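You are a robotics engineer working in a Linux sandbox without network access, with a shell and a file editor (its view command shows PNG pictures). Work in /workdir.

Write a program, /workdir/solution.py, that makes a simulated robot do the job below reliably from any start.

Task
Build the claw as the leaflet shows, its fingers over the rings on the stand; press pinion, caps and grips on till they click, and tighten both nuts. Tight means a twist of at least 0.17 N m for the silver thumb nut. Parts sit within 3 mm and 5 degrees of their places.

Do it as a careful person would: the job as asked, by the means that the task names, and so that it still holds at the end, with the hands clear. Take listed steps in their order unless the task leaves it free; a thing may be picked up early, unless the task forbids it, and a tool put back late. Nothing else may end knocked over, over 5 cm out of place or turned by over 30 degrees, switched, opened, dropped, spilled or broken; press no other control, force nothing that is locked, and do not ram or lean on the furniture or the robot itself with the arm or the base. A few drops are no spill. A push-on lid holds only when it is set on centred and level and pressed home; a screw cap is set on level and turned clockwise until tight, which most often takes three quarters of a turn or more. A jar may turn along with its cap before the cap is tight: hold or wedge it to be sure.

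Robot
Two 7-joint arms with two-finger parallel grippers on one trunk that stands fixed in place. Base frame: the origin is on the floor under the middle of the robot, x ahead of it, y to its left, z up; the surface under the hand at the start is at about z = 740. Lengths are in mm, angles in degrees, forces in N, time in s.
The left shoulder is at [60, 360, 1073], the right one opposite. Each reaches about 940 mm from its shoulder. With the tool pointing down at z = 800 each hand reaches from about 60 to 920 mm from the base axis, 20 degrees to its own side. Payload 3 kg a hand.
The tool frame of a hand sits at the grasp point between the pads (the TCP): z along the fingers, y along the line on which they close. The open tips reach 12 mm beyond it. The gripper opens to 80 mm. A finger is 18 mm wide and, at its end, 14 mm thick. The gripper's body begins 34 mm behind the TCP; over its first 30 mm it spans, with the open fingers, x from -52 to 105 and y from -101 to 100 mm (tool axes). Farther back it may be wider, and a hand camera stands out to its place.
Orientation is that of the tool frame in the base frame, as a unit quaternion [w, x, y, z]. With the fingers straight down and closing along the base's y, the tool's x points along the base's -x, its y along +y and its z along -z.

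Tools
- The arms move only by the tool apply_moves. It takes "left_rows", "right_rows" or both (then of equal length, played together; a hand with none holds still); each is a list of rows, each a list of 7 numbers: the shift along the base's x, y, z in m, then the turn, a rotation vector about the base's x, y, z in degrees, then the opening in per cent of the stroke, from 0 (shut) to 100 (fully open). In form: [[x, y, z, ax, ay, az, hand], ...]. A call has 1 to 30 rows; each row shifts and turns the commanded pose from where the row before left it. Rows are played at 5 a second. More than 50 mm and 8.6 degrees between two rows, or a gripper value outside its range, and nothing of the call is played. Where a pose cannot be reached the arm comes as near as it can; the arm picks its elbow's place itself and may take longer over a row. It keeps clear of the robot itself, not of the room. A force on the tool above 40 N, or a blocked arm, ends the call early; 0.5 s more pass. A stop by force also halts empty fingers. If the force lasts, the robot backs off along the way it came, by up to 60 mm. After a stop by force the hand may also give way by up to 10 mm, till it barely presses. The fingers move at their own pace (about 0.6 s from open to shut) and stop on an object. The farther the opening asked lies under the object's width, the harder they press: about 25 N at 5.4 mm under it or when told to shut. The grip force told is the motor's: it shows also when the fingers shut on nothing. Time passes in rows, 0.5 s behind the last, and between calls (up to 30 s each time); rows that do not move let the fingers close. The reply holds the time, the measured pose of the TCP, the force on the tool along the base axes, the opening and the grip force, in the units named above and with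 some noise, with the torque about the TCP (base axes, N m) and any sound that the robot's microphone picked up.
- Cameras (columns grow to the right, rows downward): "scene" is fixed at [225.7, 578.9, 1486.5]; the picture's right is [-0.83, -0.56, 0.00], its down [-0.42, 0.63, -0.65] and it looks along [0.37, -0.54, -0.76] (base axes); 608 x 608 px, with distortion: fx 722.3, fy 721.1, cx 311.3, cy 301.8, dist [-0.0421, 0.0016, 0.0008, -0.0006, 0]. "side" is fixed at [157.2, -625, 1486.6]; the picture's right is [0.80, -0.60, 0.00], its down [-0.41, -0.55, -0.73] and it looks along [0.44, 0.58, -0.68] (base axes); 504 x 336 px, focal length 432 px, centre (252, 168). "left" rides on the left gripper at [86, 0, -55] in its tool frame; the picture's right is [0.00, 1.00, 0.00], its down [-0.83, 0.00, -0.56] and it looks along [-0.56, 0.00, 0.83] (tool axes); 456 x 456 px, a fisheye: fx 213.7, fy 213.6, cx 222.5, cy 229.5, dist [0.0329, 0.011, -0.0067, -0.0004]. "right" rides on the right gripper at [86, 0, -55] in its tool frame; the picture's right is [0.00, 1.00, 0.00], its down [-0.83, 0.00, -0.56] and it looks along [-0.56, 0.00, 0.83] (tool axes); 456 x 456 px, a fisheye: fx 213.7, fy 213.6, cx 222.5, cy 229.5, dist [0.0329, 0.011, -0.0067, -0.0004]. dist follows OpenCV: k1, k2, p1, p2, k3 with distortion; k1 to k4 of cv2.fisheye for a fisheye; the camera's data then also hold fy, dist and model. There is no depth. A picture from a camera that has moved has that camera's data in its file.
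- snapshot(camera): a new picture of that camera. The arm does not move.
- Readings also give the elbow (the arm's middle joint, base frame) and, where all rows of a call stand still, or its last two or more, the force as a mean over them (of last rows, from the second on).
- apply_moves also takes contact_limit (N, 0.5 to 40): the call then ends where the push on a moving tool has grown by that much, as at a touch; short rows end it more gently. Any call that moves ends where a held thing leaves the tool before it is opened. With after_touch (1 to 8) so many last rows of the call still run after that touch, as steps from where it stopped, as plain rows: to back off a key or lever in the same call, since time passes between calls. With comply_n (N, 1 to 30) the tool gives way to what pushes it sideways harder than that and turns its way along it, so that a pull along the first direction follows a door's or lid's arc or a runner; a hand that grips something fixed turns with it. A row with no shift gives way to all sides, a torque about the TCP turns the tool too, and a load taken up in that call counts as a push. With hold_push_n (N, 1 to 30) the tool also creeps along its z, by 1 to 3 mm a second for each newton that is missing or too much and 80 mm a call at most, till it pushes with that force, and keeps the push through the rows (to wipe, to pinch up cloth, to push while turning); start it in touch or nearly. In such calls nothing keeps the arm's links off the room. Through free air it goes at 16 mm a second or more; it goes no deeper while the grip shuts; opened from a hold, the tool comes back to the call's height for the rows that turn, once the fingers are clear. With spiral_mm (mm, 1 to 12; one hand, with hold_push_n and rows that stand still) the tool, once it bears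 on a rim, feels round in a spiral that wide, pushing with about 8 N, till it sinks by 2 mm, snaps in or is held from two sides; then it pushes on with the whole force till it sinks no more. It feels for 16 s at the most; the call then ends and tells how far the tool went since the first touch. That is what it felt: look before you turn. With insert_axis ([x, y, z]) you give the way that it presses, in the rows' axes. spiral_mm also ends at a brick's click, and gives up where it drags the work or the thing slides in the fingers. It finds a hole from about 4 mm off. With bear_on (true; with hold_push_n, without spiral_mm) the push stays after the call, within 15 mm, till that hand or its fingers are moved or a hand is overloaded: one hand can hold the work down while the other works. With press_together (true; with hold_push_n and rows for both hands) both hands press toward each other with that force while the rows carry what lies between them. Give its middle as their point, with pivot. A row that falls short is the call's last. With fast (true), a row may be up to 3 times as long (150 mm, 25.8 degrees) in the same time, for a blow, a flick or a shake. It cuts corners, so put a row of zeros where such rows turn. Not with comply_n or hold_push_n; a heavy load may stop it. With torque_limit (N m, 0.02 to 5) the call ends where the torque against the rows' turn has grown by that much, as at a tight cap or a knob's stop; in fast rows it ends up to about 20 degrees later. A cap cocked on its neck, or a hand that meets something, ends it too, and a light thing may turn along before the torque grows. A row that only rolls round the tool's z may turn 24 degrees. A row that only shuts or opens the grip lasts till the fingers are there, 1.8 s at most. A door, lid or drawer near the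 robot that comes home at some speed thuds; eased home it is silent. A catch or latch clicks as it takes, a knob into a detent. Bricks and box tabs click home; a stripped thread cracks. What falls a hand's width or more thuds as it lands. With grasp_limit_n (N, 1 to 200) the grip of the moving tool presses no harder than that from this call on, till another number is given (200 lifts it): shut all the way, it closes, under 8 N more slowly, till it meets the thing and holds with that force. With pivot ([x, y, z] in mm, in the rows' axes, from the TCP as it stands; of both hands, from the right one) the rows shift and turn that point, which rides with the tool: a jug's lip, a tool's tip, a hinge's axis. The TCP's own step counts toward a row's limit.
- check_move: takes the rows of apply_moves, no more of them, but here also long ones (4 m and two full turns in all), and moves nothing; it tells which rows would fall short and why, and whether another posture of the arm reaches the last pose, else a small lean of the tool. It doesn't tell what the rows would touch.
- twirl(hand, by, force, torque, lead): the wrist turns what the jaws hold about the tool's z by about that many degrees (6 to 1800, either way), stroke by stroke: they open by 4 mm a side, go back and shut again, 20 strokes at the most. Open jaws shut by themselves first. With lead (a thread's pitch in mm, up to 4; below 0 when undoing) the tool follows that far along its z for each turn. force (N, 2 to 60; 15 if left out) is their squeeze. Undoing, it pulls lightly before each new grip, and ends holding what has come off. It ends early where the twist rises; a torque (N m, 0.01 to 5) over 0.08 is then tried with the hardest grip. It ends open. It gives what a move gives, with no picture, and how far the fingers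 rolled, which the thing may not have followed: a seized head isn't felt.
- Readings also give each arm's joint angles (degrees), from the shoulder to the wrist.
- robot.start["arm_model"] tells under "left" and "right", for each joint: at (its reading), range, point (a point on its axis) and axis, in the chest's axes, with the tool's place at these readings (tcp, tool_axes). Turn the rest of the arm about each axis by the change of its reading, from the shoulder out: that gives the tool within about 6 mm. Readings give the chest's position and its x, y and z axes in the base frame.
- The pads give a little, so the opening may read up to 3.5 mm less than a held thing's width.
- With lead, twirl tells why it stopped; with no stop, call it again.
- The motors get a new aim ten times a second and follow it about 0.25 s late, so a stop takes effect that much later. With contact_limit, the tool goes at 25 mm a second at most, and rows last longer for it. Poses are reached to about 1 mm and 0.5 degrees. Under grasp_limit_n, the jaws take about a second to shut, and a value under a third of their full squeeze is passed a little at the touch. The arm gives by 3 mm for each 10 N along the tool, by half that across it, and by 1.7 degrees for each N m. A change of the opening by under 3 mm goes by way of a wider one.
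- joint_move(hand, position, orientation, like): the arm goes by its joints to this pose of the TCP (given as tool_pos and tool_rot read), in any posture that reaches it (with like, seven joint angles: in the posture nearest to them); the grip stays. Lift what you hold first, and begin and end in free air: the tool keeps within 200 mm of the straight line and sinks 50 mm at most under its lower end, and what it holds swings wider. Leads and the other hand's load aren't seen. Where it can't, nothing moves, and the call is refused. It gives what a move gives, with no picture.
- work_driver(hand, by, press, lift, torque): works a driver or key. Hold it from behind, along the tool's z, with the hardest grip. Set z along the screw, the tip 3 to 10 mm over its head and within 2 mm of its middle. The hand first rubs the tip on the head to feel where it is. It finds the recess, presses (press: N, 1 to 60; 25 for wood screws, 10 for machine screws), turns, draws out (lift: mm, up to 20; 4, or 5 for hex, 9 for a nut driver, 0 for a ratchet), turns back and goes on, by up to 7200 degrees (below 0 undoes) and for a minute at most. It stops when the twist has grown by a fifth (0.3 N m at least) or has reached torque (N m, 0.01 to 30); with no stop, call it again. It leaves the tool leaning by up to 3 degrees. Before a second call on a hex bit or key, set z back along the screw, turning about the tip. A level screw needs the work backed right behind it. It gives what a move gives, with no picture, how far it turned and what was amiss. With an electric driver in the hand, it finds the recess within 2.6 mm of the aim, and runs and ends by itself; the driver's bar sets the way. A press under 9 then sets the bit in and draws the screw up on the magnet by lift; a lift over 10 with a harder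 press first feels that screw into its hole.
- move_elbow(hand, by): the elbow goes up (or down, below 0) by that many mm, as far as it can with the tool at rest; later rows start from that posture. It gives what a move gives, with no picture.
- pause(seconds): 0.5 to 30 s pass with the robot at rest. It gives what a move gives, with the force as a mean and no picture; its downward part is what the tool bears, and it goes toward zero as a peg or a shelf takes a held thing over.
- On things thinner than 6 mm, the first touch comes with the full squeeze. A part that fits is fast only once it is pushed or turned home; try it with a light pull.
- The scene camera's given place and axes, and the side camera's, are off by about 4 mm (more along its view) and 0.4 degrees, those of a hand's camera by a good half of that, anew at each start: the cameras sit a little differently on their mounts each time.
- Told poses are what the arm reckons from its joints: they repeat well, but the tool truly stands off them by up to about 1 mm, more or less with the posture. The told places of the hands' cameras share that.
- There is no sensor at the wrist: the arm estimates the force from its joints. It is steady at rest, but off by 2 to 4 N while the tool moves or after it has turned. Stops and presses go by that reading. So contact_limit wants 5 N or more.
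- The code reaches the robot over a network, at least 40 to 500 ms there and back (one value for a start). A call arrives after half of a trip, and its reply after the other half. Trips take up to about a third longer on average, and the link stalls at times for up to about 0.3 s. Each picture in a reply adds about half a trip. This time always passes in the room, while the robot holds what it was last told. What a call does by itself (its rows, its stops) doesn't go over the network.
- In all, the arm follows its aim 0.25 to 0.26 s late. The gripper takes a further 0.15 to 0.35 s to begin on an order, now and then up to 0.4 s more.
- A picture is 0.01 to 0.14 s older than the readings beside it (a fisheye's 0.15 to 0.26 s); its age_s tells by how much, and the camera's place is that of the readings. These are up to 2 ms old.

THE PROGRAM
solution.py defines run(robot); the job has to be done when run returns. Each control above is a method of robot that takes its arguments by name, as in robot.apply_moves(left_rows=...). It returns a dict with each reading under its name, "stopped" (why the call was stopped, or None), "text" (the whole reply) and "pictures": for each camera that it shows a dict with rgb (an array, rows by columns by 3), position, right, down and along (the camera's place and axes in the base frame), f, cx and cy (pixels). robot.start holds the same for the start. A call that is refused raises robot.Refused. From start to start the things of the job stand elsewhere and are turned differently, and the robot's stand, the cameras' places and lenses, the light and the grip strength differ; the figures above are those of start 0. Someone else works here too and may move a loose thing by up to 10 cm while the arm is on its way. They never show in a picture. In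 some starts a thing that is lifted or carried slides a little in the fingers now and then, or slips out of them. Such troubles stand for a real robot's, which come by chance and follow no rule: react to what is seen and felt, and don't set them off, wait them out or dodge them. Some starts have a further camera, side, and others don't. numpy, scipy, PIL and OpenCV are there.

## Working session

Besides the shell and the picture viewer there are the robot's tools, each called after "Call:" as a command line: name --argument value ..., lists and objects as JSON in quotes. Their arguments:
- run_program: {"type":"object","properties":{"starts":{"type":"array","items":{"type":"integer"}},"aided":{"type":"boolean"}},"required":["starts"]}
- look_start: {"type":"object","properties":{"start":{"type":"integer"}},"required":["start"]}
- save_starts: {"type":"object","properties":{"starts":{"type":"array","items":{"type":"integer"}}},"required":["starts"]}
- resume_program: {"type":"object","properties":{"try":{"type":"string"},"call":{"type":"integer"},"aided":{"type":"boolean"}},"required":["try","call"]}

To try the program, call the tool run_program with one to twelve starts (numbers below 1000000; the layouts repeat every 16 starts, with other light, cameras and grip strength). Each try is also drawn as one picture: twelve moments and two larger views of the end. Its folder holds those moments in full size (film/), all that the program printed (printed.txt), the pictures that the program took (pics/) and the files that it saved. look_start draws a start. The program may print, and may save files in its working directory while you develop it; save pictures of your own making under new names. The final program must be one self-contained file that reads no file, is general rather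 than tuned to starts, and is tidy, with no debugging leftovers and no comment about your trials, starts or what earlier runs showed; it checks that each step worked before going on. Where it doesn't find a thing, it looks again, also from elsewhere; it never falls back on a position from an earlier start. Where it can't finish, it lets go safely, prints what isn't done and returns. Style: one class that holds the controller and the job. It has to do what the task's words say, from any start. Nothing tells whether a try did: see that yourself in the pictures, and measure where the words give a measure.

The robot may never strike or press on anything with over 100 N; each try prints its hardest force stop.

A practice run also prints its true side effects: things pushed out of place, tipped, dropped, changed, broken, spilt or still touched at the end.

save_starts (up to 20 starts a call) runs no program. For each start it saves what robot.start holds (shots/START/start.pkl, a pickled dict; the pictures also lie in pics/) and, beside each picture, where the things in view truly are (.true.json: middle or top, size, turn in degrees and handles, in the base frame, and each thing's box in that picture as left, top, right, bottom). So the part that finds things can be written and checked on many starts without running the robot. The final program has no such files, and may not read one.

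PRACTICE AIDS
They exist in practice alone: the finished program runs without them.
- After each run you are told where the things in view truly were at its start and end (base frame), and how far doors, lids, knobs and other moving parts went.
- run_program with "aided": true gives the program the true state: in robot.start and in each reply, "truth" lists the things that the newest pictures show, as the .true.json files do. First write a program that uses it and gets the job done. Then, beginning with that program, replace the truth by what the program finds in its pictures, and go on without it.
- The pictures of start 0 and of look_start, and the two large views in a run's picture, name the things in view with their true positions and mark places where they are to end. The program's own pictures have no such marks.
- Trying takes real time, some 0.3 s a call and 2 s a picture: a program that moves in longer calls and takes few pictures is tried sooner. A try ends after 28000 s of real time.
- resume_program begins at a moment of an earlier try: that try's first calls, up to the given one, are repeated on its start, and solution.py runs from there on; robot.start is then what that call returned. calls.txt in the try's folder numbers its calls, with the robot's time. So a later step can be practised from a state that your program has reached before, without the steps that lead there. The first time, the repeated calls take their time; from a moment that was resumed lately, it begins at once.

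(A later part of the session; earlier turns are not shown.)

```bash
cd /workdir && ls && wc -l src/*.py
```

```text
dev
pics
runs
shots
solution.py
src
start0
v
  213 src/a_geometry.py
  161 src/b_kit.py
  224 src/c_vision.py
  224 src/d_table.py
  196 src/e_robot.py
  679 src/f_job.py
 1697 total
```

```bash
cd /workdir && cat src/a_geometry.py src/b_kit.py
```

```text
"""Builds the claw kit on its stand in the order of the leaflet.

Every thing is a small solid model whose edges are fitted to the hand cameras' pictures.
Lengths are in mm and angles in degrees; a pose is a 4 x 4 matrix.
"""
from collections import Counter
from contextlib import suppress
from functools import cache
from itertools import chain, product
from types import SimpleNamespace

import cv2
import numpy as np
from scipy import ndimage
from scipy.optimize import least_squares
from scipy.spatial import ConvexHull
from scipy.spatial.transform import Rotation


# ---------------------------------------------------------------- poses

def pose(x=0.0, y=0.0, z=0.0, yaw=0.0, pitch=0.0, roll=0.0):
    matrix = twist((x, y, z, 0, 0, yaw))
    return matrix @ twist((0, 0, 0, 0, pitch, 0)) @ twist((0, 0, 0, roll, 0, 0)) if pitch or roll else matrix


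def twist(vector):
    """The pose of a shift and a rotation vector."""
    matrix = np.eye(4)
    matrix[:3, :3] = cv2.Rodrigues(np.radians(np.asarray(vector[3:], float)))[0]
    matrix[:3, 3] = vector[:3]
    return matrix


def untwist(matrix):
    return np.r_[matrix[:3, 3], Rotation.from_matrix(matrix[:3, :3]).as_rotvec(degrees=True)]


def inverse(matrix):
    return np.linalg.inv(matrix)


def apply(matrix, points):
    return np.asarray(points, float) @ matrix[:3, :3].T + matrix[:3, 3]


def distance(matrix, other):
    return np.linalg.norm((matrix - other)[:3, 3])


def heading(matrix):
    return np.degrees(np.arctan2(matrix[1, 0], matrix[0, 0]))


def lean(matrix):
    return np.degrees(np.arccos(np.clip(matrix[2, 2], -1, 1)))


def wrap(angle, period=360.0):
    return (angle + period / 2) % period - period / 2


def unit(vectors):
    return vectors / (np.linalg.norm(vectors, axis=-1, keepdims=True) + 1e-12)


def polar(radius, angle):
    angle = np.radians(angle)
    return np.stack([radius * np.cos(angle), radius * np.sin(angle)], -1)


# ---------------------------------------------------------------- solid models

def arc(x, y, radius, start=0, stop=360):
    count = int(abs(stop - start) / 7.5) + 1
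    return polar(radius, np.linspace(start, stop, count, endpoint=stop - start != 360)) + (x, y)


def box(x0, x1, y0, y1, radius=0.0):
    if not radius:
        return np.array([(x1, y1), (x0, y1), (x0, y0), (x1, y0)], float)
    corners = box(x0 + radius, x1 - radius, y0 + radius, y1 - radius)
    return np.vstack([arc(x, y, radius, 90 * i, 90 * i + 90) for i, (x, y) in enumerate(corners)])


def teeth(radius, angles):
    """The outline of gear teeth of module 2 on this pitch radius."""
    flank = [(-2.3, -1.6), (0, -1.4), (1.9, -0.5), (1.9, 0.5), (0, 1.4), (-2.3, 1.6)]
    return np.array([polar(radius + out, angle + np.degrees(side / (radius + out)))
                     for angle in angles for out, side in flank])


def along(line, step, closed=True):
    """Evenly spread points of a polyline, and its direction at each."""
    line = np.vstack([line, line[:1]]) if closed else np.asarray(line, float)
    sides = np.diff(line, axis=0)
    ends = np.r_[0, np.cumsum(np.linalg.norm(sides, axis=1))]
    count = max(int(ends[-1] / step), 12)
    at = (np.arange(count) + 0.5) * ends[-1] / count
    side = np.searchsorted(ends, at) - 1
    return line[side] + unit(sides)[side] * (at - ends[side])[:, None], unit(sides)[side]


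def level(points, z):
    return np.c_[points, np.full(len(points), float(z))]


def prism(outline, low, high, top=1.0, foot=1.0, side=1.0):
    """An upright prism; top, foot and side say how far its edges are trusted in a picture."""
    return SimpleNamespace(outline=outline, low=low, high=high, top=top, foot=foot, side=side)


def mark(line, z, facing=1, ink=0, closed=True):
    """A line on a level face: the rim of a hole or a label, or a light (1) or dark (-1) stroke."""
    return SimpleNamespace(line=line, z=z, facing=facing, ink=ink, closed=closed)


def solid(prisms, marks=(), step=1.0, cell=0.25):
    """Samples the edges of a model and rasters its footprints."""
    rows = []
    for body in prisms:
        body.points, direction = along(body.outline, step)
        body.normals = direction[:, ::-1] * (1, -1)
        for z, facing, weight in ((body.high, 1, body.top), (body.low, -1, body.foot)):
            if weight:
                rest = np.tile([facing, body.high - body.low, weight, 0], (len(direction), 1))
                rows.append(np.c_[level(body.points, z), level(direction, 0), level(body.normals, 0), rest])
        body.cell, body.corner = cell, body.outline.min(0) - 10
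        cells = (body.outline - body.corner) / cell
        inside = np.zeros(tuple((cells.max(0) + 10 / cell).astype(int)), np.uint8)
        cv2.fillPoly(inside, [np.round(cells[:, ::-1] * 16).astype(np.int32)], 1, shift=4)
        body.depth = (ndimage.distance_transform_edt(inside) - ndimage.distance_transform_edt(1 - inside)) * cell
    for item in marks:
        points, direction = along(item.line, step, item.closed)
        rest = np.tile([0, 0, 0, item.facing, 0, 3 if item.ink else 1, item.ink], (len(points), 1))
        rows.append(np.c_[level(points, item.z), level(direction, 0), rest])
    rows = np.vstack(rows)
    centre = np.average([np.r_[np.argwhere(body.depth > 0).mean(0) * cell + body.corner, (body.low + body.high) / 2]
                         for body in prisms], 0, [(body.depth > 0).sum() * (body.high - body.low) for body in prisms])
    return SimpleNamespace(prisms=prisms, cell=cell, step=step, points=rows[:, :3], tangents=rows[:, 3:6],
                           normals=rows[:, 6:9], facing=rows[:, 9], wall=rows[:, 10], weight=rows[:, 11],
                           ink=rows[:, 12], centre=centre)


def rests(shape, rolls, two_faced):
    """The poses in which a shape lies still on level ground, its centre over the origin; upright first."""
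    faces = ConvexHull(shape.points - shape.centre).equations
    feet = -faces[:, :3] * faces[:, 3:]
    stable = faces[((feet @ faces[:, :3].T + faces[:, 3]).max(1) < 0.02) & ~(two_faced & (faces[:, 2] > 0.9))]
    found = [pose(*-shape.centre[:2])]
    for x, y, z, depth in stable[np.argsort(-stable[:, 3])]:
        tip, way = np.degrees(np.arccos(np.clip(-z, -1, 1))), 0 if rolls else np.degrees(np.arctan2(y, x))
        rest = pose(z=-depth, yaw=way, pitch=tip) @ pose(yaw=-way) @ pose(*-shape.centre)
        if -depth < 22 and all(lean(rest @ inverse(other)) > 12 for other in found):
            found.append(rest)
    return found


def depth_in(body, points):
    """How far points lie within a prism's footprint; below 0 outside it."""
    cells = np.clip((points[..., :2] - body.corner) / body.cell + 0.5, 0, np.array(body.depth.shape) - 1).astype(int)
    return body.depth[cells[..., 0], cells[..., 1]]


def gap(points, things):
    """The least distance, up to 9 mm, from some points to things given as (shape, place); below 0 inside one."""
    least = 9.0
    for shape, place in things:
        local = (points - place[:3, 3]) @ place[:3, :3]
        for body in shape.prisms:
            apart = np.maximum(local[:, 2] - body.high, body.low - local[:, 2])
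            near = apart < least
            if near.any():
                least = np.maximum(apart[near], -depth_in(body, local[near])).min(initial=least)
            if least < -3:
                return least
    return least


def covered(shape, points, eye, margin):
    """Which points the shape, grown by the margin, hides from the eye (all in the shape's frame)."""
    rays = eye - points
    rise = np.where(np.abs(rays[:, 2]) < 1e-6, 1e-6, rays[:, 2])
    hidden = np.zeros(len(points), bool)
    for body in shape.prisms:
        ends = np.clip((np.array([[body.low - margin], [body.high + margin]]) - points[:, 2]) / rise, 0, 1)
        some = np.flatnonzero((ends[0] != ends[1]) & ~hidden)
        share = np.linspace(ends[0, some], ends[1, some], 14)
        hidden[some] = (depth_in(body, points[some] + share[..., None] * rays[some]) > -margin).any(0)
    return hidden


def edges_seen(shape, eye):
    """Points, directions, weights and inks of the edges that show from the eye (in the shape's frame)."""
    rays = eye - shape.points
    face = rays[:, 2] * shape.facing > 0
    slant = (unit(rays) * shape.normals).sum(1)
    wall = shape.wall * slant / np.linalg.norm(rays, axis=1)
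    weight = shape.weight * (face | (slant > 0)) * np.where(face & (slant > 0), 0.5, 1)
    weight = weight * np.where((wall > 0.004) & (wall < 0.014), 0.3, 1)
    rows = [np.c_[shape.points, shape.tangents, weight, shape.ink][weight > 0]]
    for body in shape.prisms:
        if body.side:
            front = ((eye[:2] - body.points) * body.normals).sum(1) > 0
            heights = np.arange(body.low + 1, body.high - 0.9, shape.step)
            for index in np.flatnonzero(front != np.roll(front, 1)):
                x, y = (body.points[index] + body.points[index - 1]) / 2
                rows.append(np.array([[x, y, z, 0, 0, 1, body.side, 0] for z in heights]))
    rows = np.vstack(rows)
    rows = rows[~covered(shape, rows[:, :3], eye, -2 * shape.cell)]
    return rows[:, :3], rows[:, 3:6], rows[:, 6], rows[:, 7]


# ---------------------------------------------------------------- the kit

STUDS = -34, 56


def holes(places, top, radius=2.75):
    return [mark(arc(x, y, radius), z, facing) for x, y in places for z, facing in ((top, 1), (0, -1))]


def capped(radius, height):
    return solid([prism(arc(0, 0, radius), 0, height - 1.3, top=0.6),
                  prism(arc(0, 0, radius - 1.3), height - 1.3, height, top=0.6, foot=0, side=0)],
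                 [mark(arc(0, 0, 2.8), 0, -1)], step=0.7)


def finger(side):
    knee, tip = np.array([64.0, -12.1]), np.array([99.0, -26.9])
    corner = polar(7.04, 73.2)
    outline = np.vstack([arc(0, 0, 7, 79.3, 259.3), knee - corner, arc(*tip, 7, -112.9, 67.1), knee + corner])
    return solid([prism((outline * (1, side))[::side], 0, 8),
                  prism(arc(tip[0], tip[1] * side, 3), 8, 22.5, top=0.3, foot=0.3)],
                 holes([(0, 0), (38, -7.2 * side)], 8))


def stand():
    deck = np.vstack([arc(80, 48, 10, 0, 90), [(-4, 58)], arc(-40, 40, 6, 108, 180), arc(-42, -3, 4, 180, 270),
                      [(-6.5, -7)], arc(-0.5, -52, 6, 180, 270), arc(80, -48, 10, 270, 360)])
    pivots = [(x, y * side, side) for x, y in ((0, 18.2), (38, 11)) for side in (1, -1)]
    prisms = [prism(deck, -4, -0.3, side=0), prism(box(-76, 166, -76, 76), -48, -35.3, side=0),
              prism(box(127, 153, -46, 46), -35, 7.7, side=0),
              prism(box(-57.6, -11.6, -45.4, -19.4), -32, -16.5, 0, 0, 0)]
    prisms += [prism(arc(x, y, 2.5), 0, 9.4, 0, 0, 0) for x, y, _ in pivots]
    prisms += [prism(arc(x, 0, 2.5), 0, 22, 0, 0, 0) for x in STUDS]
    marks = [mark(polar(np.array([9, 56]), 35 * side) + (x, y), 0, ink=1, closed=False) for x, y, side in pivots]
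    marks += [mark(arc(139.75, y, 9.95), 8.05, ink=-1) for y in (19.96, -19.96)]
    return solid(prisms, marks, step=3, cell=0.5)


def tray(*ribs):
    rims = [box(-123, 123, y - 2, y + 2) for y in (-107, 107)] + [box(x - 2, x + 2, -109, 109) for x in (-121, 121)]
    return solid([prism(box(-123, 123, -109, 109, 8), 0, 4, top=0, side=0)] + [prism(rim, 0, 7.9, 0, 0, 0) for rim in rims]
                 + [prism(box(x - 2.5, x + 2.5, -80, -25), 4, 12, 0, 0, 0) for x in ribs],
                 [mark(box(-123, 123, -109, 109, 8), 7.5)], step=6, cell=0.5)


PIN = prism(arc(50, 0, 2.5), 8, 23.5, top=0.2, foot=0.2, side=0.5)
SHAPES = {
    'servo': solid([prism(box(-20, 20, -10, 10), 0, 30), prism(box(-27, 27, -9, 9), 20.5, 22.5, foot=0.3, side=0),
                    prism(arc(10, 0, 2.9), 30, 36, 0.5, 0.5, 0.5), prism(box(-38, -27, -4, 4), 19, 23, 0, 0, 0)],
                   [mark(box(-17.2, -3.8, -8.7, 8.7), 30.3)]),
    'arm': solid([prism(np.vstack([[(14.07, 6.5)], teeth(18, range(45, 326, 20)), [(14.07, -6.5)],
                                   arc(50, 0, 6.5, -90, 90)]), 0, 8, foot=0.5, side=0), PIN], holes([(0, 0)], 8)),
    'pinion': solid([prism(teeth(10, range(0, 360, 36)), 0, 8, side=0.3), prism(arc(0, 0, 6.8), 8, 15.7, foot=0)],
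                    [mark(arc(0, 0, 3), 0, -1)], step=0.7),
    'link': solid([prism(np.vstack([arc(0, 0, 6.5, 90, 270), arc(50, 0, 6.5, -90, 90)]), 0, 8), PIN],
                  holes([(0, 0)], 8)),
    'spacer': solid([prism(arc(0, 0, 6), 0, 10)], holes([(0, 0)], 10), step=0.7),
    'cover': solid([prism(box(-56, 56, -23, 23), 0, 5, side=0)], holes([(-45, 0), (45, 0)], 5), step=1.5),
    'nut': solid([prism(arc(0, 0, 11.7), 5, 13), prism(arc(0, 0, 5), 0, 5, 0, 0.3, 0)], holes([(0, 0)], 13, 2.6)),
    'left finger': finger(1),
    'right finger': finger(-1),
    'cap': capped(6.5, 11.9),
    'grip': capped(8.5, 18.9),
    'stand': stand(),
    'dark tray': tray(),
    'blue tray': tray(14.6, 70.6),
    'leaflet': solid([prism(np.array([(0, 0), (240, 0), (158, 250)], float), -218, 218)], step=20, cell=1),
}

# Redness, blueness and lightness beside the table's wood, and how far each may stray.
WHITE = (-0.1, 0.14, 0.45), (0.06, 0.07, 0.3)
ORANGE = (0.41, -0.3, -0.08), (0.1, 0.14, 0.4)
COLOURS = {
    'servo': ((-0.3, 0.6, -0.35), (0.12, 0.1, 0.4)), 'link': ((-0.74, 0.16, -0.13), (0.16, 0.09, 0.4)),
    'pinion': ((0.68, 0.2, -0.25), (0.2, 0.12, 0.4)), 'spacer': ((0.06, -0.2, -0.25), (0.09, 0.2, 0.45)),
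    'cover': ((0.08, -0.62, -0.03), (0.1, 0.2, 0.4)), 'grip': ((-0.12, 0.27, -0.68), (0.07, 0.08, 0.18)),
    'arm': WHITE, 'nut': WHITE, 'cap': WHITE, 'left finger': ORANGE, 'right finger': ORANGE,
    'stand': ((-0.14, 0.23, -0.33), (0.06, 0.07, 0.22)), 'dark tray': ((-0.12, 0.24, -0.52), (0.06, 0.08, 0.2)),
    'blue tray': ((-0.32, 0.39, -0.14), (0.08, 0.09, 0.35)),
}
# The turn after which a part looks the same again.
PERIODS = dict.fromkeys(SHAPES, 360) | {'cover': 180, 'pinion': 36, 'spacer': 0, 'nut': 0, 'cap': 0, 'grip': 0}


def hold(x, y, width, low, high, yaw=0.0, cost=0.0):
    """A spot for the jaws on a part, between two heights; yaw None is round, and cost None not good for fitting."""
    return SimpleNamespace(x=x, y=y, width=width, low=low, high=high, yaw=yaw, cost=cost)


def finger_holds(side):
    return ([hold(x, -0.189 * x * side, 14, 1.3, 8, -10.7 * side, cost)
             for x, cost in ((50, 0), (58, 1), (42, 2), (30, None), (18, None), (6, None))]
            + [hold(x, (15 - 0.423 * x) * side, 14, 1.3, 8, -22.9 * side, None) for x in (76, 90)]
            + [hold(99, -26.9 * side, 6, 10, 23, None, None)])


PIN_HOLD = hold(50, 0, 5, 10, 24, None, None)
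HOLDS = {
    'servo': [hold(13, 0, 20, 21, 30)] + [hold(x, 0, 20, 16, 30, 0, None) for x in (0, -8, 8, -15, 15)]
    + [hold(10, 0, 6, 31.3, 36, None, None), hold(0, 0, 40, 1.3, 12, 90, None)],
    'arm': [hold(x, 0, 13, 1.3, 8, 0, cost) for x, cost in ((31, 0), (37, 2), (44, 5))]
    + [hold(0, 0, 40, 1.3, 8, yaw, None) for yaw in (-5, 15, -25)] + [PIN_HOLD],
    'link': [hold(x, 0, 13, 1.3, 8, 0, abs(x - 36) / 5) for x in (36, 30, 42, 24, 16, 8)] + [PIN_HOLD],
    'cover': [hold(x, 0, 46, -0.8, 5, 0, abs(x) / 4) for x in (0, -12, 12)],
    'left finger': finger_holds(1), 'right finger': finger_holds(-1),
    'pinion': [hold(0, 0, 14, 9.2, 16, None), hold(0, 0, 24, 1.3, 8, None, None)],
    'spacer': [hold(0, 0, 12, 4.7, 10, None), hold(0, 0, 12, 1.3, 10, None, None)],
    'nut': [hold(0, 0, 24, 4.5, 13, None)], 'cap': [hold(0, 0, 13, 2.5, 11.5, None)],
    'grip': [hold(0, 0, 17, 4.7, 19, None)],
}
RESTS = {kind: rests(SHAPES[kind], PERIODS[kind] < 180, kind in ('spacer', 'cover')) for kind in HOLDS}
# How far above its place a part meets what it goes on.
ENTRIES = {'servo': 15, 'arm': 9.5, 'pinion': 8, 'link': 9.5, 'spacer': 22, 'cover': 12, 'nut': 7,
           'left finger': 16, 'right finger': 16, 'cap': 8, 'grip': 15}
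BARS, FINGERS = ('arm', 'link'), ('left finger', 'right finger')
# How far a part that is in place may shift, rise and turn, and the parts whose play moves the place of another.
PLAY = (dict.fromkeys(HOLDS, (0.5, 0, 0.5)) | dict.fromkeys(BARS, (0.15, 0, 4))
        | dict.fromkeys(FINGERS, (1, 0, 1.5)) | {'pinion': (0.3, 0, 4), 'servo': (0.2, 0, 0.6), 'nut': (0.2, 2, 0)})
SUPPORTS = {'arm': ('arm',), 'pinion': ('servo', 'arm'), 'cap': FINGERS, 'grip': FINGERS}
PRESSED = 'pinion', 'cap', 'grip'
# How far above its place a part is let go: the jaws have no room beside a spacer there, and a nut meets its thread.
RELEASES = dict.fromkeys(HOLDS, 0) | {'spacer': 5, 'nut': 5}
# Where a part that does not go on is tried next: ahead of the aim, beside it, and turned by so many of its steps.
FEELS = [(0, 0, 0), (0.9, 0, 1), (-0.9, 0, -1), (0, 0.9, -0.5), (0, -0.9, 0.5), (1.8, 0, 0), (-1.8, 0, 0)]
TURNS = {'pinion': 6, 'arm': 1.5}

# The leaflet's steps: each part and its place on the stand.
LEAFLET = [('servo', pose(-34.6, -32.4, -31)), ('arm', pose(0, 18.2, 0, 35)), ('arm', pose(0, -18.2, 0, -35)),
           ('pinion', pose(-24.6, -32.4, 0, 12)), ('link', pose(38, 11, 0, 35)), ('link', pose(38, -11, 0, -35)),
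           ('spacer', pose(56, 0, 0)), ('spacer', pose(-34, 0, 0)), ('cover', pose(11, 0, 10)),
           ('nut', pose(-34, 0, 15)), ('nut', pose(56, 0, 15)),
           ('left finger', pose(40.96, 46.88, 8)), ('right finger', pose(40.96, -46.88, 8)),
           ('cap', pose(78.96, 39.68, 16)), ('cap', pose(78.96, -39.68, 16)),
           ('cap', pose(40.96, 46.88, 16)), ('cap', pose(40.96, -46.88, 16)),
           ('grip', pose(139.96, 19.98, 16)), ('grip', pose(139.96, -19.98, 16))]


def side_of(seat):
    return np.sign(seat[1, 3])


def leeway(part, reach):
    """Places that a part on the stand may have taken: as the claw swings by up to this angle, or along its thread."""
    angles = np.arange(-reach, reach + 0.1, 5 / 7)
    if part.kind in FINGERS:
        line = 35 * side_of(part.seat)
        return [pose(*polar(50, line + swing(part) + angle) - polar(50, line)) @ part.seat for angle in angles]
    if part.kind in BARS + ('pinion',):
        return [part.seat @ pose(yaw=swing(part) + angle) for angle in angles]
    return [pose(z=z) @ part.seat for z in (np.arange(0, 5.1, 0.5) if part.kind == 'nut' else [0])]


def swing(part):
    """The angle by which a part has turned off its seat; of a finger, that of the arm and link that carry it."""
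    if part.kind not in FINGERS:
        return heading(inverse(part.seat) @ part.place)
    line = 35 * side_of(part.seat)
    x, y = polar(50, line) + apply(part.place - part.seat, (70, 0, 0))[:2]
    return np.degrees(np.arctan2(y, x)) - line
```

```bash
cd /workdir && cat src/c_vision.py
```

```text
# ---------------------------------------------------------------- pictures

def project(lens, points):
    """Pixels of points given in the axes of a hand's fisheye camera."""
    aside = np.hypot(points[..., 0], points[..., 1]) + 1e-9
    angle = np.arctan2(aside, points[..., 2])
    scale = angle * np.polyval(np.r_[lens['dist'][::-1], 1], np.minimum(angle * angle, 2.5)) / aside
    return points[..., :2] * scale[..., None] * (lens['f'], lens['fy']) + (lens['cx'], lens['cy'])


def pixels(view, points):
    return project(view.lens, apply(inverse(view.camera), points))


def sample(image, places, mode=cv2.INTER_LINEAR):
    return cv2.remap(image, places.astype(np.float32), None, mode, borderMode=cv2.BORDER_REPLICATE)


def in_sight(view, points):
    """Which points lie in the picture and are not behind the hand itself."""
    places = pixels(view, points)
    size = np.array(view.rgb.shape[1::-1])
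    good = ((places > 5) & (places < size - 6)).all(-1)
    good &= np.linalg.norm(places - (view.lens['cx'], view.lens['cy']), axis=-1) < 1.1 * view.lens['f']
    eye = apply(inverse(view.tool), view.camera[:3, 3])
    rays = apply(inverse(view.tool), points) - eye + 1e-9
    half = view.width / 2
    blocks = [((-30, -105, -120), (21, 105, -31))]
    for side in (1, -1):
        blocks += [((-9.6, side * (half - 0.3), -5), (9.6, side * (half + 15), 11.8)),
                   ((-11.5, side * (half + 7), -14), (11.5, side * (half + 23), -3.5)),
                   ((-11.5, side * (half + 12), -35), (11.5, side * (half + 28), -13))]
    for corners in blocks:
        first, second = ((np.array(corner) - eye) / rays for corner in corners)
        enter, leave = np.minimum(first, second).max(-1), np.maximum(first, second).min(-1)
        good &= (enter > leave) | (enter > 1) | (leave < 0)
    return good


def outline(view, shape, place, others=()):
    """The edges of a shape at this place that the view shows; others are (shape, place) that may hide them."""
    eye = view.camera[:3, 3]
    points, tangents, weight, ink = edges_seen(shape, apply(inverse(place), eye))
    world = apply(place, points)
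    good = in_sight(view, world)
    for other, there in others:
        good &= ~covered(other, apply(inverse(there), world), apply(inverse(there), eye), 1.0)
    at = pixels(view, world[good])
    ahead = unit(pixels(view, apply(place, points[good] + 0.1 * tangents[good])) - at)
    return SimpleNamespace(view=view, points=points[good], at=at, across=ahead[:, ::-1] * (1, -1),
                           weight=weight[good], ink=ink[good])


def grain(image, floor):
    """Edge direction at each pixel as a doubled angle, of length near 1 wherever the edge is distinct."""
    image = cv2.GaussianBlur(np.log(image + 20), (0, 0), 0.7)
    gx, gy = (cv2.Scharr(image, cv2.CV_32F, *order, scale=1 / 32) for order in ((1, 0), (0, 1)))
    xx, yy, xy = (gx * gx).mean(2), (gy * gy).mean(2), (gx * gy).mean(2)
    power = xx + yy + 1e-12
    return np.dstack([xx - yy, 2 * xy]) / (power + floor * np.sqrt(power))[..., None]


def doubled(normals):
    return np.stack([normals[:, 0] ** 2 - normals[:, 1] ** 2, 2 * normals[:, 0] * normals[:, 1]], -1)


def agreement(views, shape, place, shifts=np.zeros((1, 3)), others=()):
    """How well the pictures' edges follow the shape's, from 0 to 1, for each of these shifts of its place."""
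    total, weight = np.zeros(len(shifts)), 5.0
    for view in views:
        seen = outline(view, shape, place, others)
        if len(seen.at):
            world = apply(place, seen.points)
            slopes = np.stack([pixels(view, world + axis) - seen.at for axis in np.eye(3)])
            field = sample(view.grain, seen.at + np.tensordot(shifts, slopes, 1))
            total += np.tensordot(field, doubled(seen.across) * seen.weight[:, None], 2)
            weight += seen.weight.sum()
    return total / weight


def search(views, shape, places, shifts, others=()):
    """The best shift of each of these places as (agreement, place), the best first."""
    found = []
    for place in places:
        scores = agreement(views, shape, place, shifts, others)
        found.append((scores.max(), pose(*shifts[scores.argmax()]) @ place))
    return sorted(found, key=lambda item: -item[0])


def lattice(reach, step, first=(1, 0, 0), second=(0, 1, 0)):
    ticks = np.arange(-int(reach / step), int(reach / step) + 1) * step
    return (ticks[:, None, None] * np.array(first) + ticks[:, None] * np.array(second)).reshape(-1, 3)


def snap_to_edges(seen, reach):
    """Moves each outline point across its edge to the nearest clear step or stroke in the picture."""
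    steps = np.arange(-reach - 4, reach + 4.01, 0.25)
    profile = sample(seen.view.rgb, seen.at[:, None] + seen.across[:, None] * steps[:, None], cv2.INTER_CUBIC)
    slope = 4 * np.sqrt((ndimage.gaussian_filter1d(profile, 2, axis=1, order=1) ** 2).mean(2))
    bend = -20 * ndimage.gaussian_filter1d(profile.mean(2), 4.5, axis=1, order=2, mode='nearest', truncate=6)
    answer = np.where(seen.ink[:, None] == 0, slope, bend * seen.ink[:, None])[:, 15:-15]
    steps, middle = steps[16:-16], answer[:, 1:-1]
    peaks = (middle > answer[:, :-2]) & (middle >= answer[:, 2:]) & (middle > 0)
    best = (peaks * middle * np.exp(-0.8 * (steps / reach) ** 2)).argmax(1)
    rows = np.arange(len(best))
    before, peak, after = (answer[rows, best + i] for i in range(3))
    offset = steps[best] + np.clip(0.125 * (before - after) / (before - 2 * peak + after - 1e-9), -0.25, 0.25)
    seen.at = seen.at + seen.across * offset[:, None]
    parallel = (sample(seen.view.grain, seen.at[None])[0] * doubled(seen.across)).sum(1)
    parallel = np.where(seen.ink == 0, np.clip(parallel * 1.5, 0, 1), 1)
    seen.trust = peaks[rows, best] * parallel * peak ** 2 / (peak ** 2 + 16)


def refine(views, shape, place, slack, others=(), prior=None, frame=None):
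    """Fits a shape to the pictures' edges, straying from the prior by about the slack (in the frame's six axes).

    Returns the place and the share of the outline that lies on an edge.
    """
    prior = place if prior is None else prior
    state = untwist(inverse(prior) @ place)
    local = np.eye(4) if frame is None else inverse(frame) @ prior
    strays = np.array([untwist(local @ twist(axis) @ inverse(local)) for axis in np.eye(6)]) / np.maximum(slack, 1e-3)
    stiffness, share = strays @ strays.T, 0.0
    for reach in (3, 2, 1.5, 1.25):
        found = [outline(view, shape, prior @ twist(state), others) for view in views]
        found = [seen for seen in found if len(seen.at)]
        if not found:
            break
        for seen in found:
            snap_to_edges(seen, reach)

        def misses(trial):
            return np.concatenate([((pixels(seen.view, apply(prior @ twist(trial), seen.points)) - seen.at)
                                    * seen.across).sum(1) for seen in found])

        weight = np.concatenate([seen.weight for seen in found])
        trust = weight * np.concatenate([seen.trust for seen in found])
        miss = misses(state)
        slopes = np.stack([(misses(state + 0.01 * axis) - miss) / 0.01 for axis in np.eye(6)], 1)
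        for _ in range(5):
            pull = slopes.T * trust / (1 + (miss / (0.3 * reach)) ** 2) / 0.5 ** 2
            step = -np.linalg.solve(pull @ slopes + stiffness, pull @ miss + stiffness @ state)
            state, miss = state + step, miss + slopes @ step
        share = (trust * np.exp(-(miss / 0.8) ** 2)).sum() / (weight.sum() + 3)
    return prior @ twist(state), share


def fit_held(view, kind, held):
    """The place in the tool of a part that was gripped so, and the share of its outline that lies on an edge."""
    shape, place, jaw_plane = SHAPES[kind], view.tool @ held, view.tool[:3, ::2].T
    if kind == 'pinion':
        place = search([view], shape, [place @ pose(yaw=yaw) for yaw in range(-8, 9)], lattice(0, 1))[0][1]
    if PERIODS[kind] < 180:
        seen, share = refine([view], shape, place, (0.2, 0.2, 0.5, 0.3, 0.3, kind == 'pinion'))
        return inverse(view.tool) @ seen, share
    seen, share = refine([view], shape, place, (0.2 if kind == 'servo' else 0.6, 0.3, 0.3, 0.3, 0.3, 1), frame=view.tool)
    tipped = [view.tool @ pose(z=8, pitch=pitch) @ pose(z=-8) @ held for pitch in range(-8, 9)]
    start = search([view], shape, tipped, lattice(3.5, 0.5, *jaw_plane))[0][1]
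    slid, better = refine([view], shape, start, (2, 0.3, 2, 0.3, 3, 1), prior=place, frame=view.tool)
    if better > share + 0.04:
        seen, share = slid, better
    return inverse(view.tool) @ seen, share


def pad_edges(width):
    """Points on the edges of the dark jaw pads (tool axes), and a step off the pad from each."""
    points, outward = [], []
    for side in (1, -1):
        for start, end, off in (((9, 9, -2.5), (9, 9, 8.5), (0, 1, 0)), ((6, 8, -4.5), (-7, 8, -4.5), (0, 1, 0)),
                                ((9, 1, 10.6), (9, 7.5, 10.6), (0, 0, 1)),
                                ((-8.3, 1.5, -4.5), (-8.3, 6.5, -4.5), (-1, 0, 0))):
            points.append((np.linspace(start, end, 12) + (0.3, width / 2, -1.5)) * (1, side, 1))
            outward.append(np.tile(np.multiply(off, (1, side, 1)), (12, 1)))
    return np.array(points), np.array(outward)


def fit_mount(views, mount):
    """Shifts the camera's mount, and turns it about the tool's z, till the pads lie as in the pictures."""
    image = cv2.GaussianBlur(np.mean([view.rgb.mean(2) for view in views], 0), (0, 0), 0.6)
    points, outward = pad_edges(np.mean([view.width for view in views]))

    def moved(state):
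        return pose(yaw=state[3]) @ mount @ pose(*state[:3])

    def places(state, where=points):
        return project(views[0].lens, apply(inverse(moved(state)), where))

    state = np.zeros(4)
    across = unit(np.gradient(places(state), axis=1))[..., ::-1] * (1, -1)
    across *= np.sign((across * (places(state, points + outward) - places(state))).sum(-1, keepdims=True))
    across = across.reshape(-1, 2)
    shifts = np.mgrid[-7:7.1:0.5, -7:7.1:0.5, -12:12.1:1].reshape(3, -1).T
    at = project(views[0].lens, apply(inverse(mount), points.reshape(-1, 3)) - shifts[:, None])
    contrast = np.log((sample(image, at + 1.2 * across) + 10) / (sample(image, at - 1.2 * across) + 10))
    state[:3] = shifts[np.minimum(contrast, 0.6).sum(1).argmax()]
    steps = np.arange(-1.5, 1.51, 0.125)
    for _ in range(4):
        at = places(state).reshape(-1, 2)
        line = at[:, None] + across[:, None] * steps[:, None]
        rise = np.subtract(*(sample(image, line + half * across[:, None], cv2.INTER_CUBIC) for half in (0.5, -0.5)))
        top = np.maximum(rise - 0.75 * rise.max(1, keepdims=True), 0)
        offset = top @ steps / (top.sum(1) + 1e-6)
        weight = np.clip(rise.max(1) / 10, 0, 1) / np.sqrt(1 + (offset / 0.5) ** 2)
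        slopes = np.stack([((places(state + 0.01 * axis).reshape(-1, 2) - at) * across).sum(1) / 0.01
                           for axis in np.eye(4)], 1)
        state += np.linalg.lstsq(slopes * weight[:, None], offset * weight, rcond=None)[0]
    return moved(state)


def tune_mount(views, mount, stand):
    """Corrects the mount till all views put the stand in one level place; returns the mount and that place."""
    seen = []
    for view in views:
        place = search([view], SHAPES['stand'], [stand], lattice(6, 0.5))[0][1]
        seen.append(inverse(view.camera) @ refine([view], SHAPES['stand'], place, (3, 3, 3, 1, 1, 3))[0])

    def misses(state):
        apart = [untwist(inverse(stand @ pose(*state[6:])) @ view.tool @ twist(state[:6]) @ mount @ local)
                 for view, local in zip(views, seen)]
        return np.append(np.divide(apart, (0.15, 0.15, 0.3, 0.1, 0.1, 0.1)), state[:6] / (0.3, 0.3, 0.01, 1, 1, 0.01))

    state = least_squares(misses, np.zeros(10)).x
    return twist(state[:6]) @ mount, stand @ pose(*state[6:])
```

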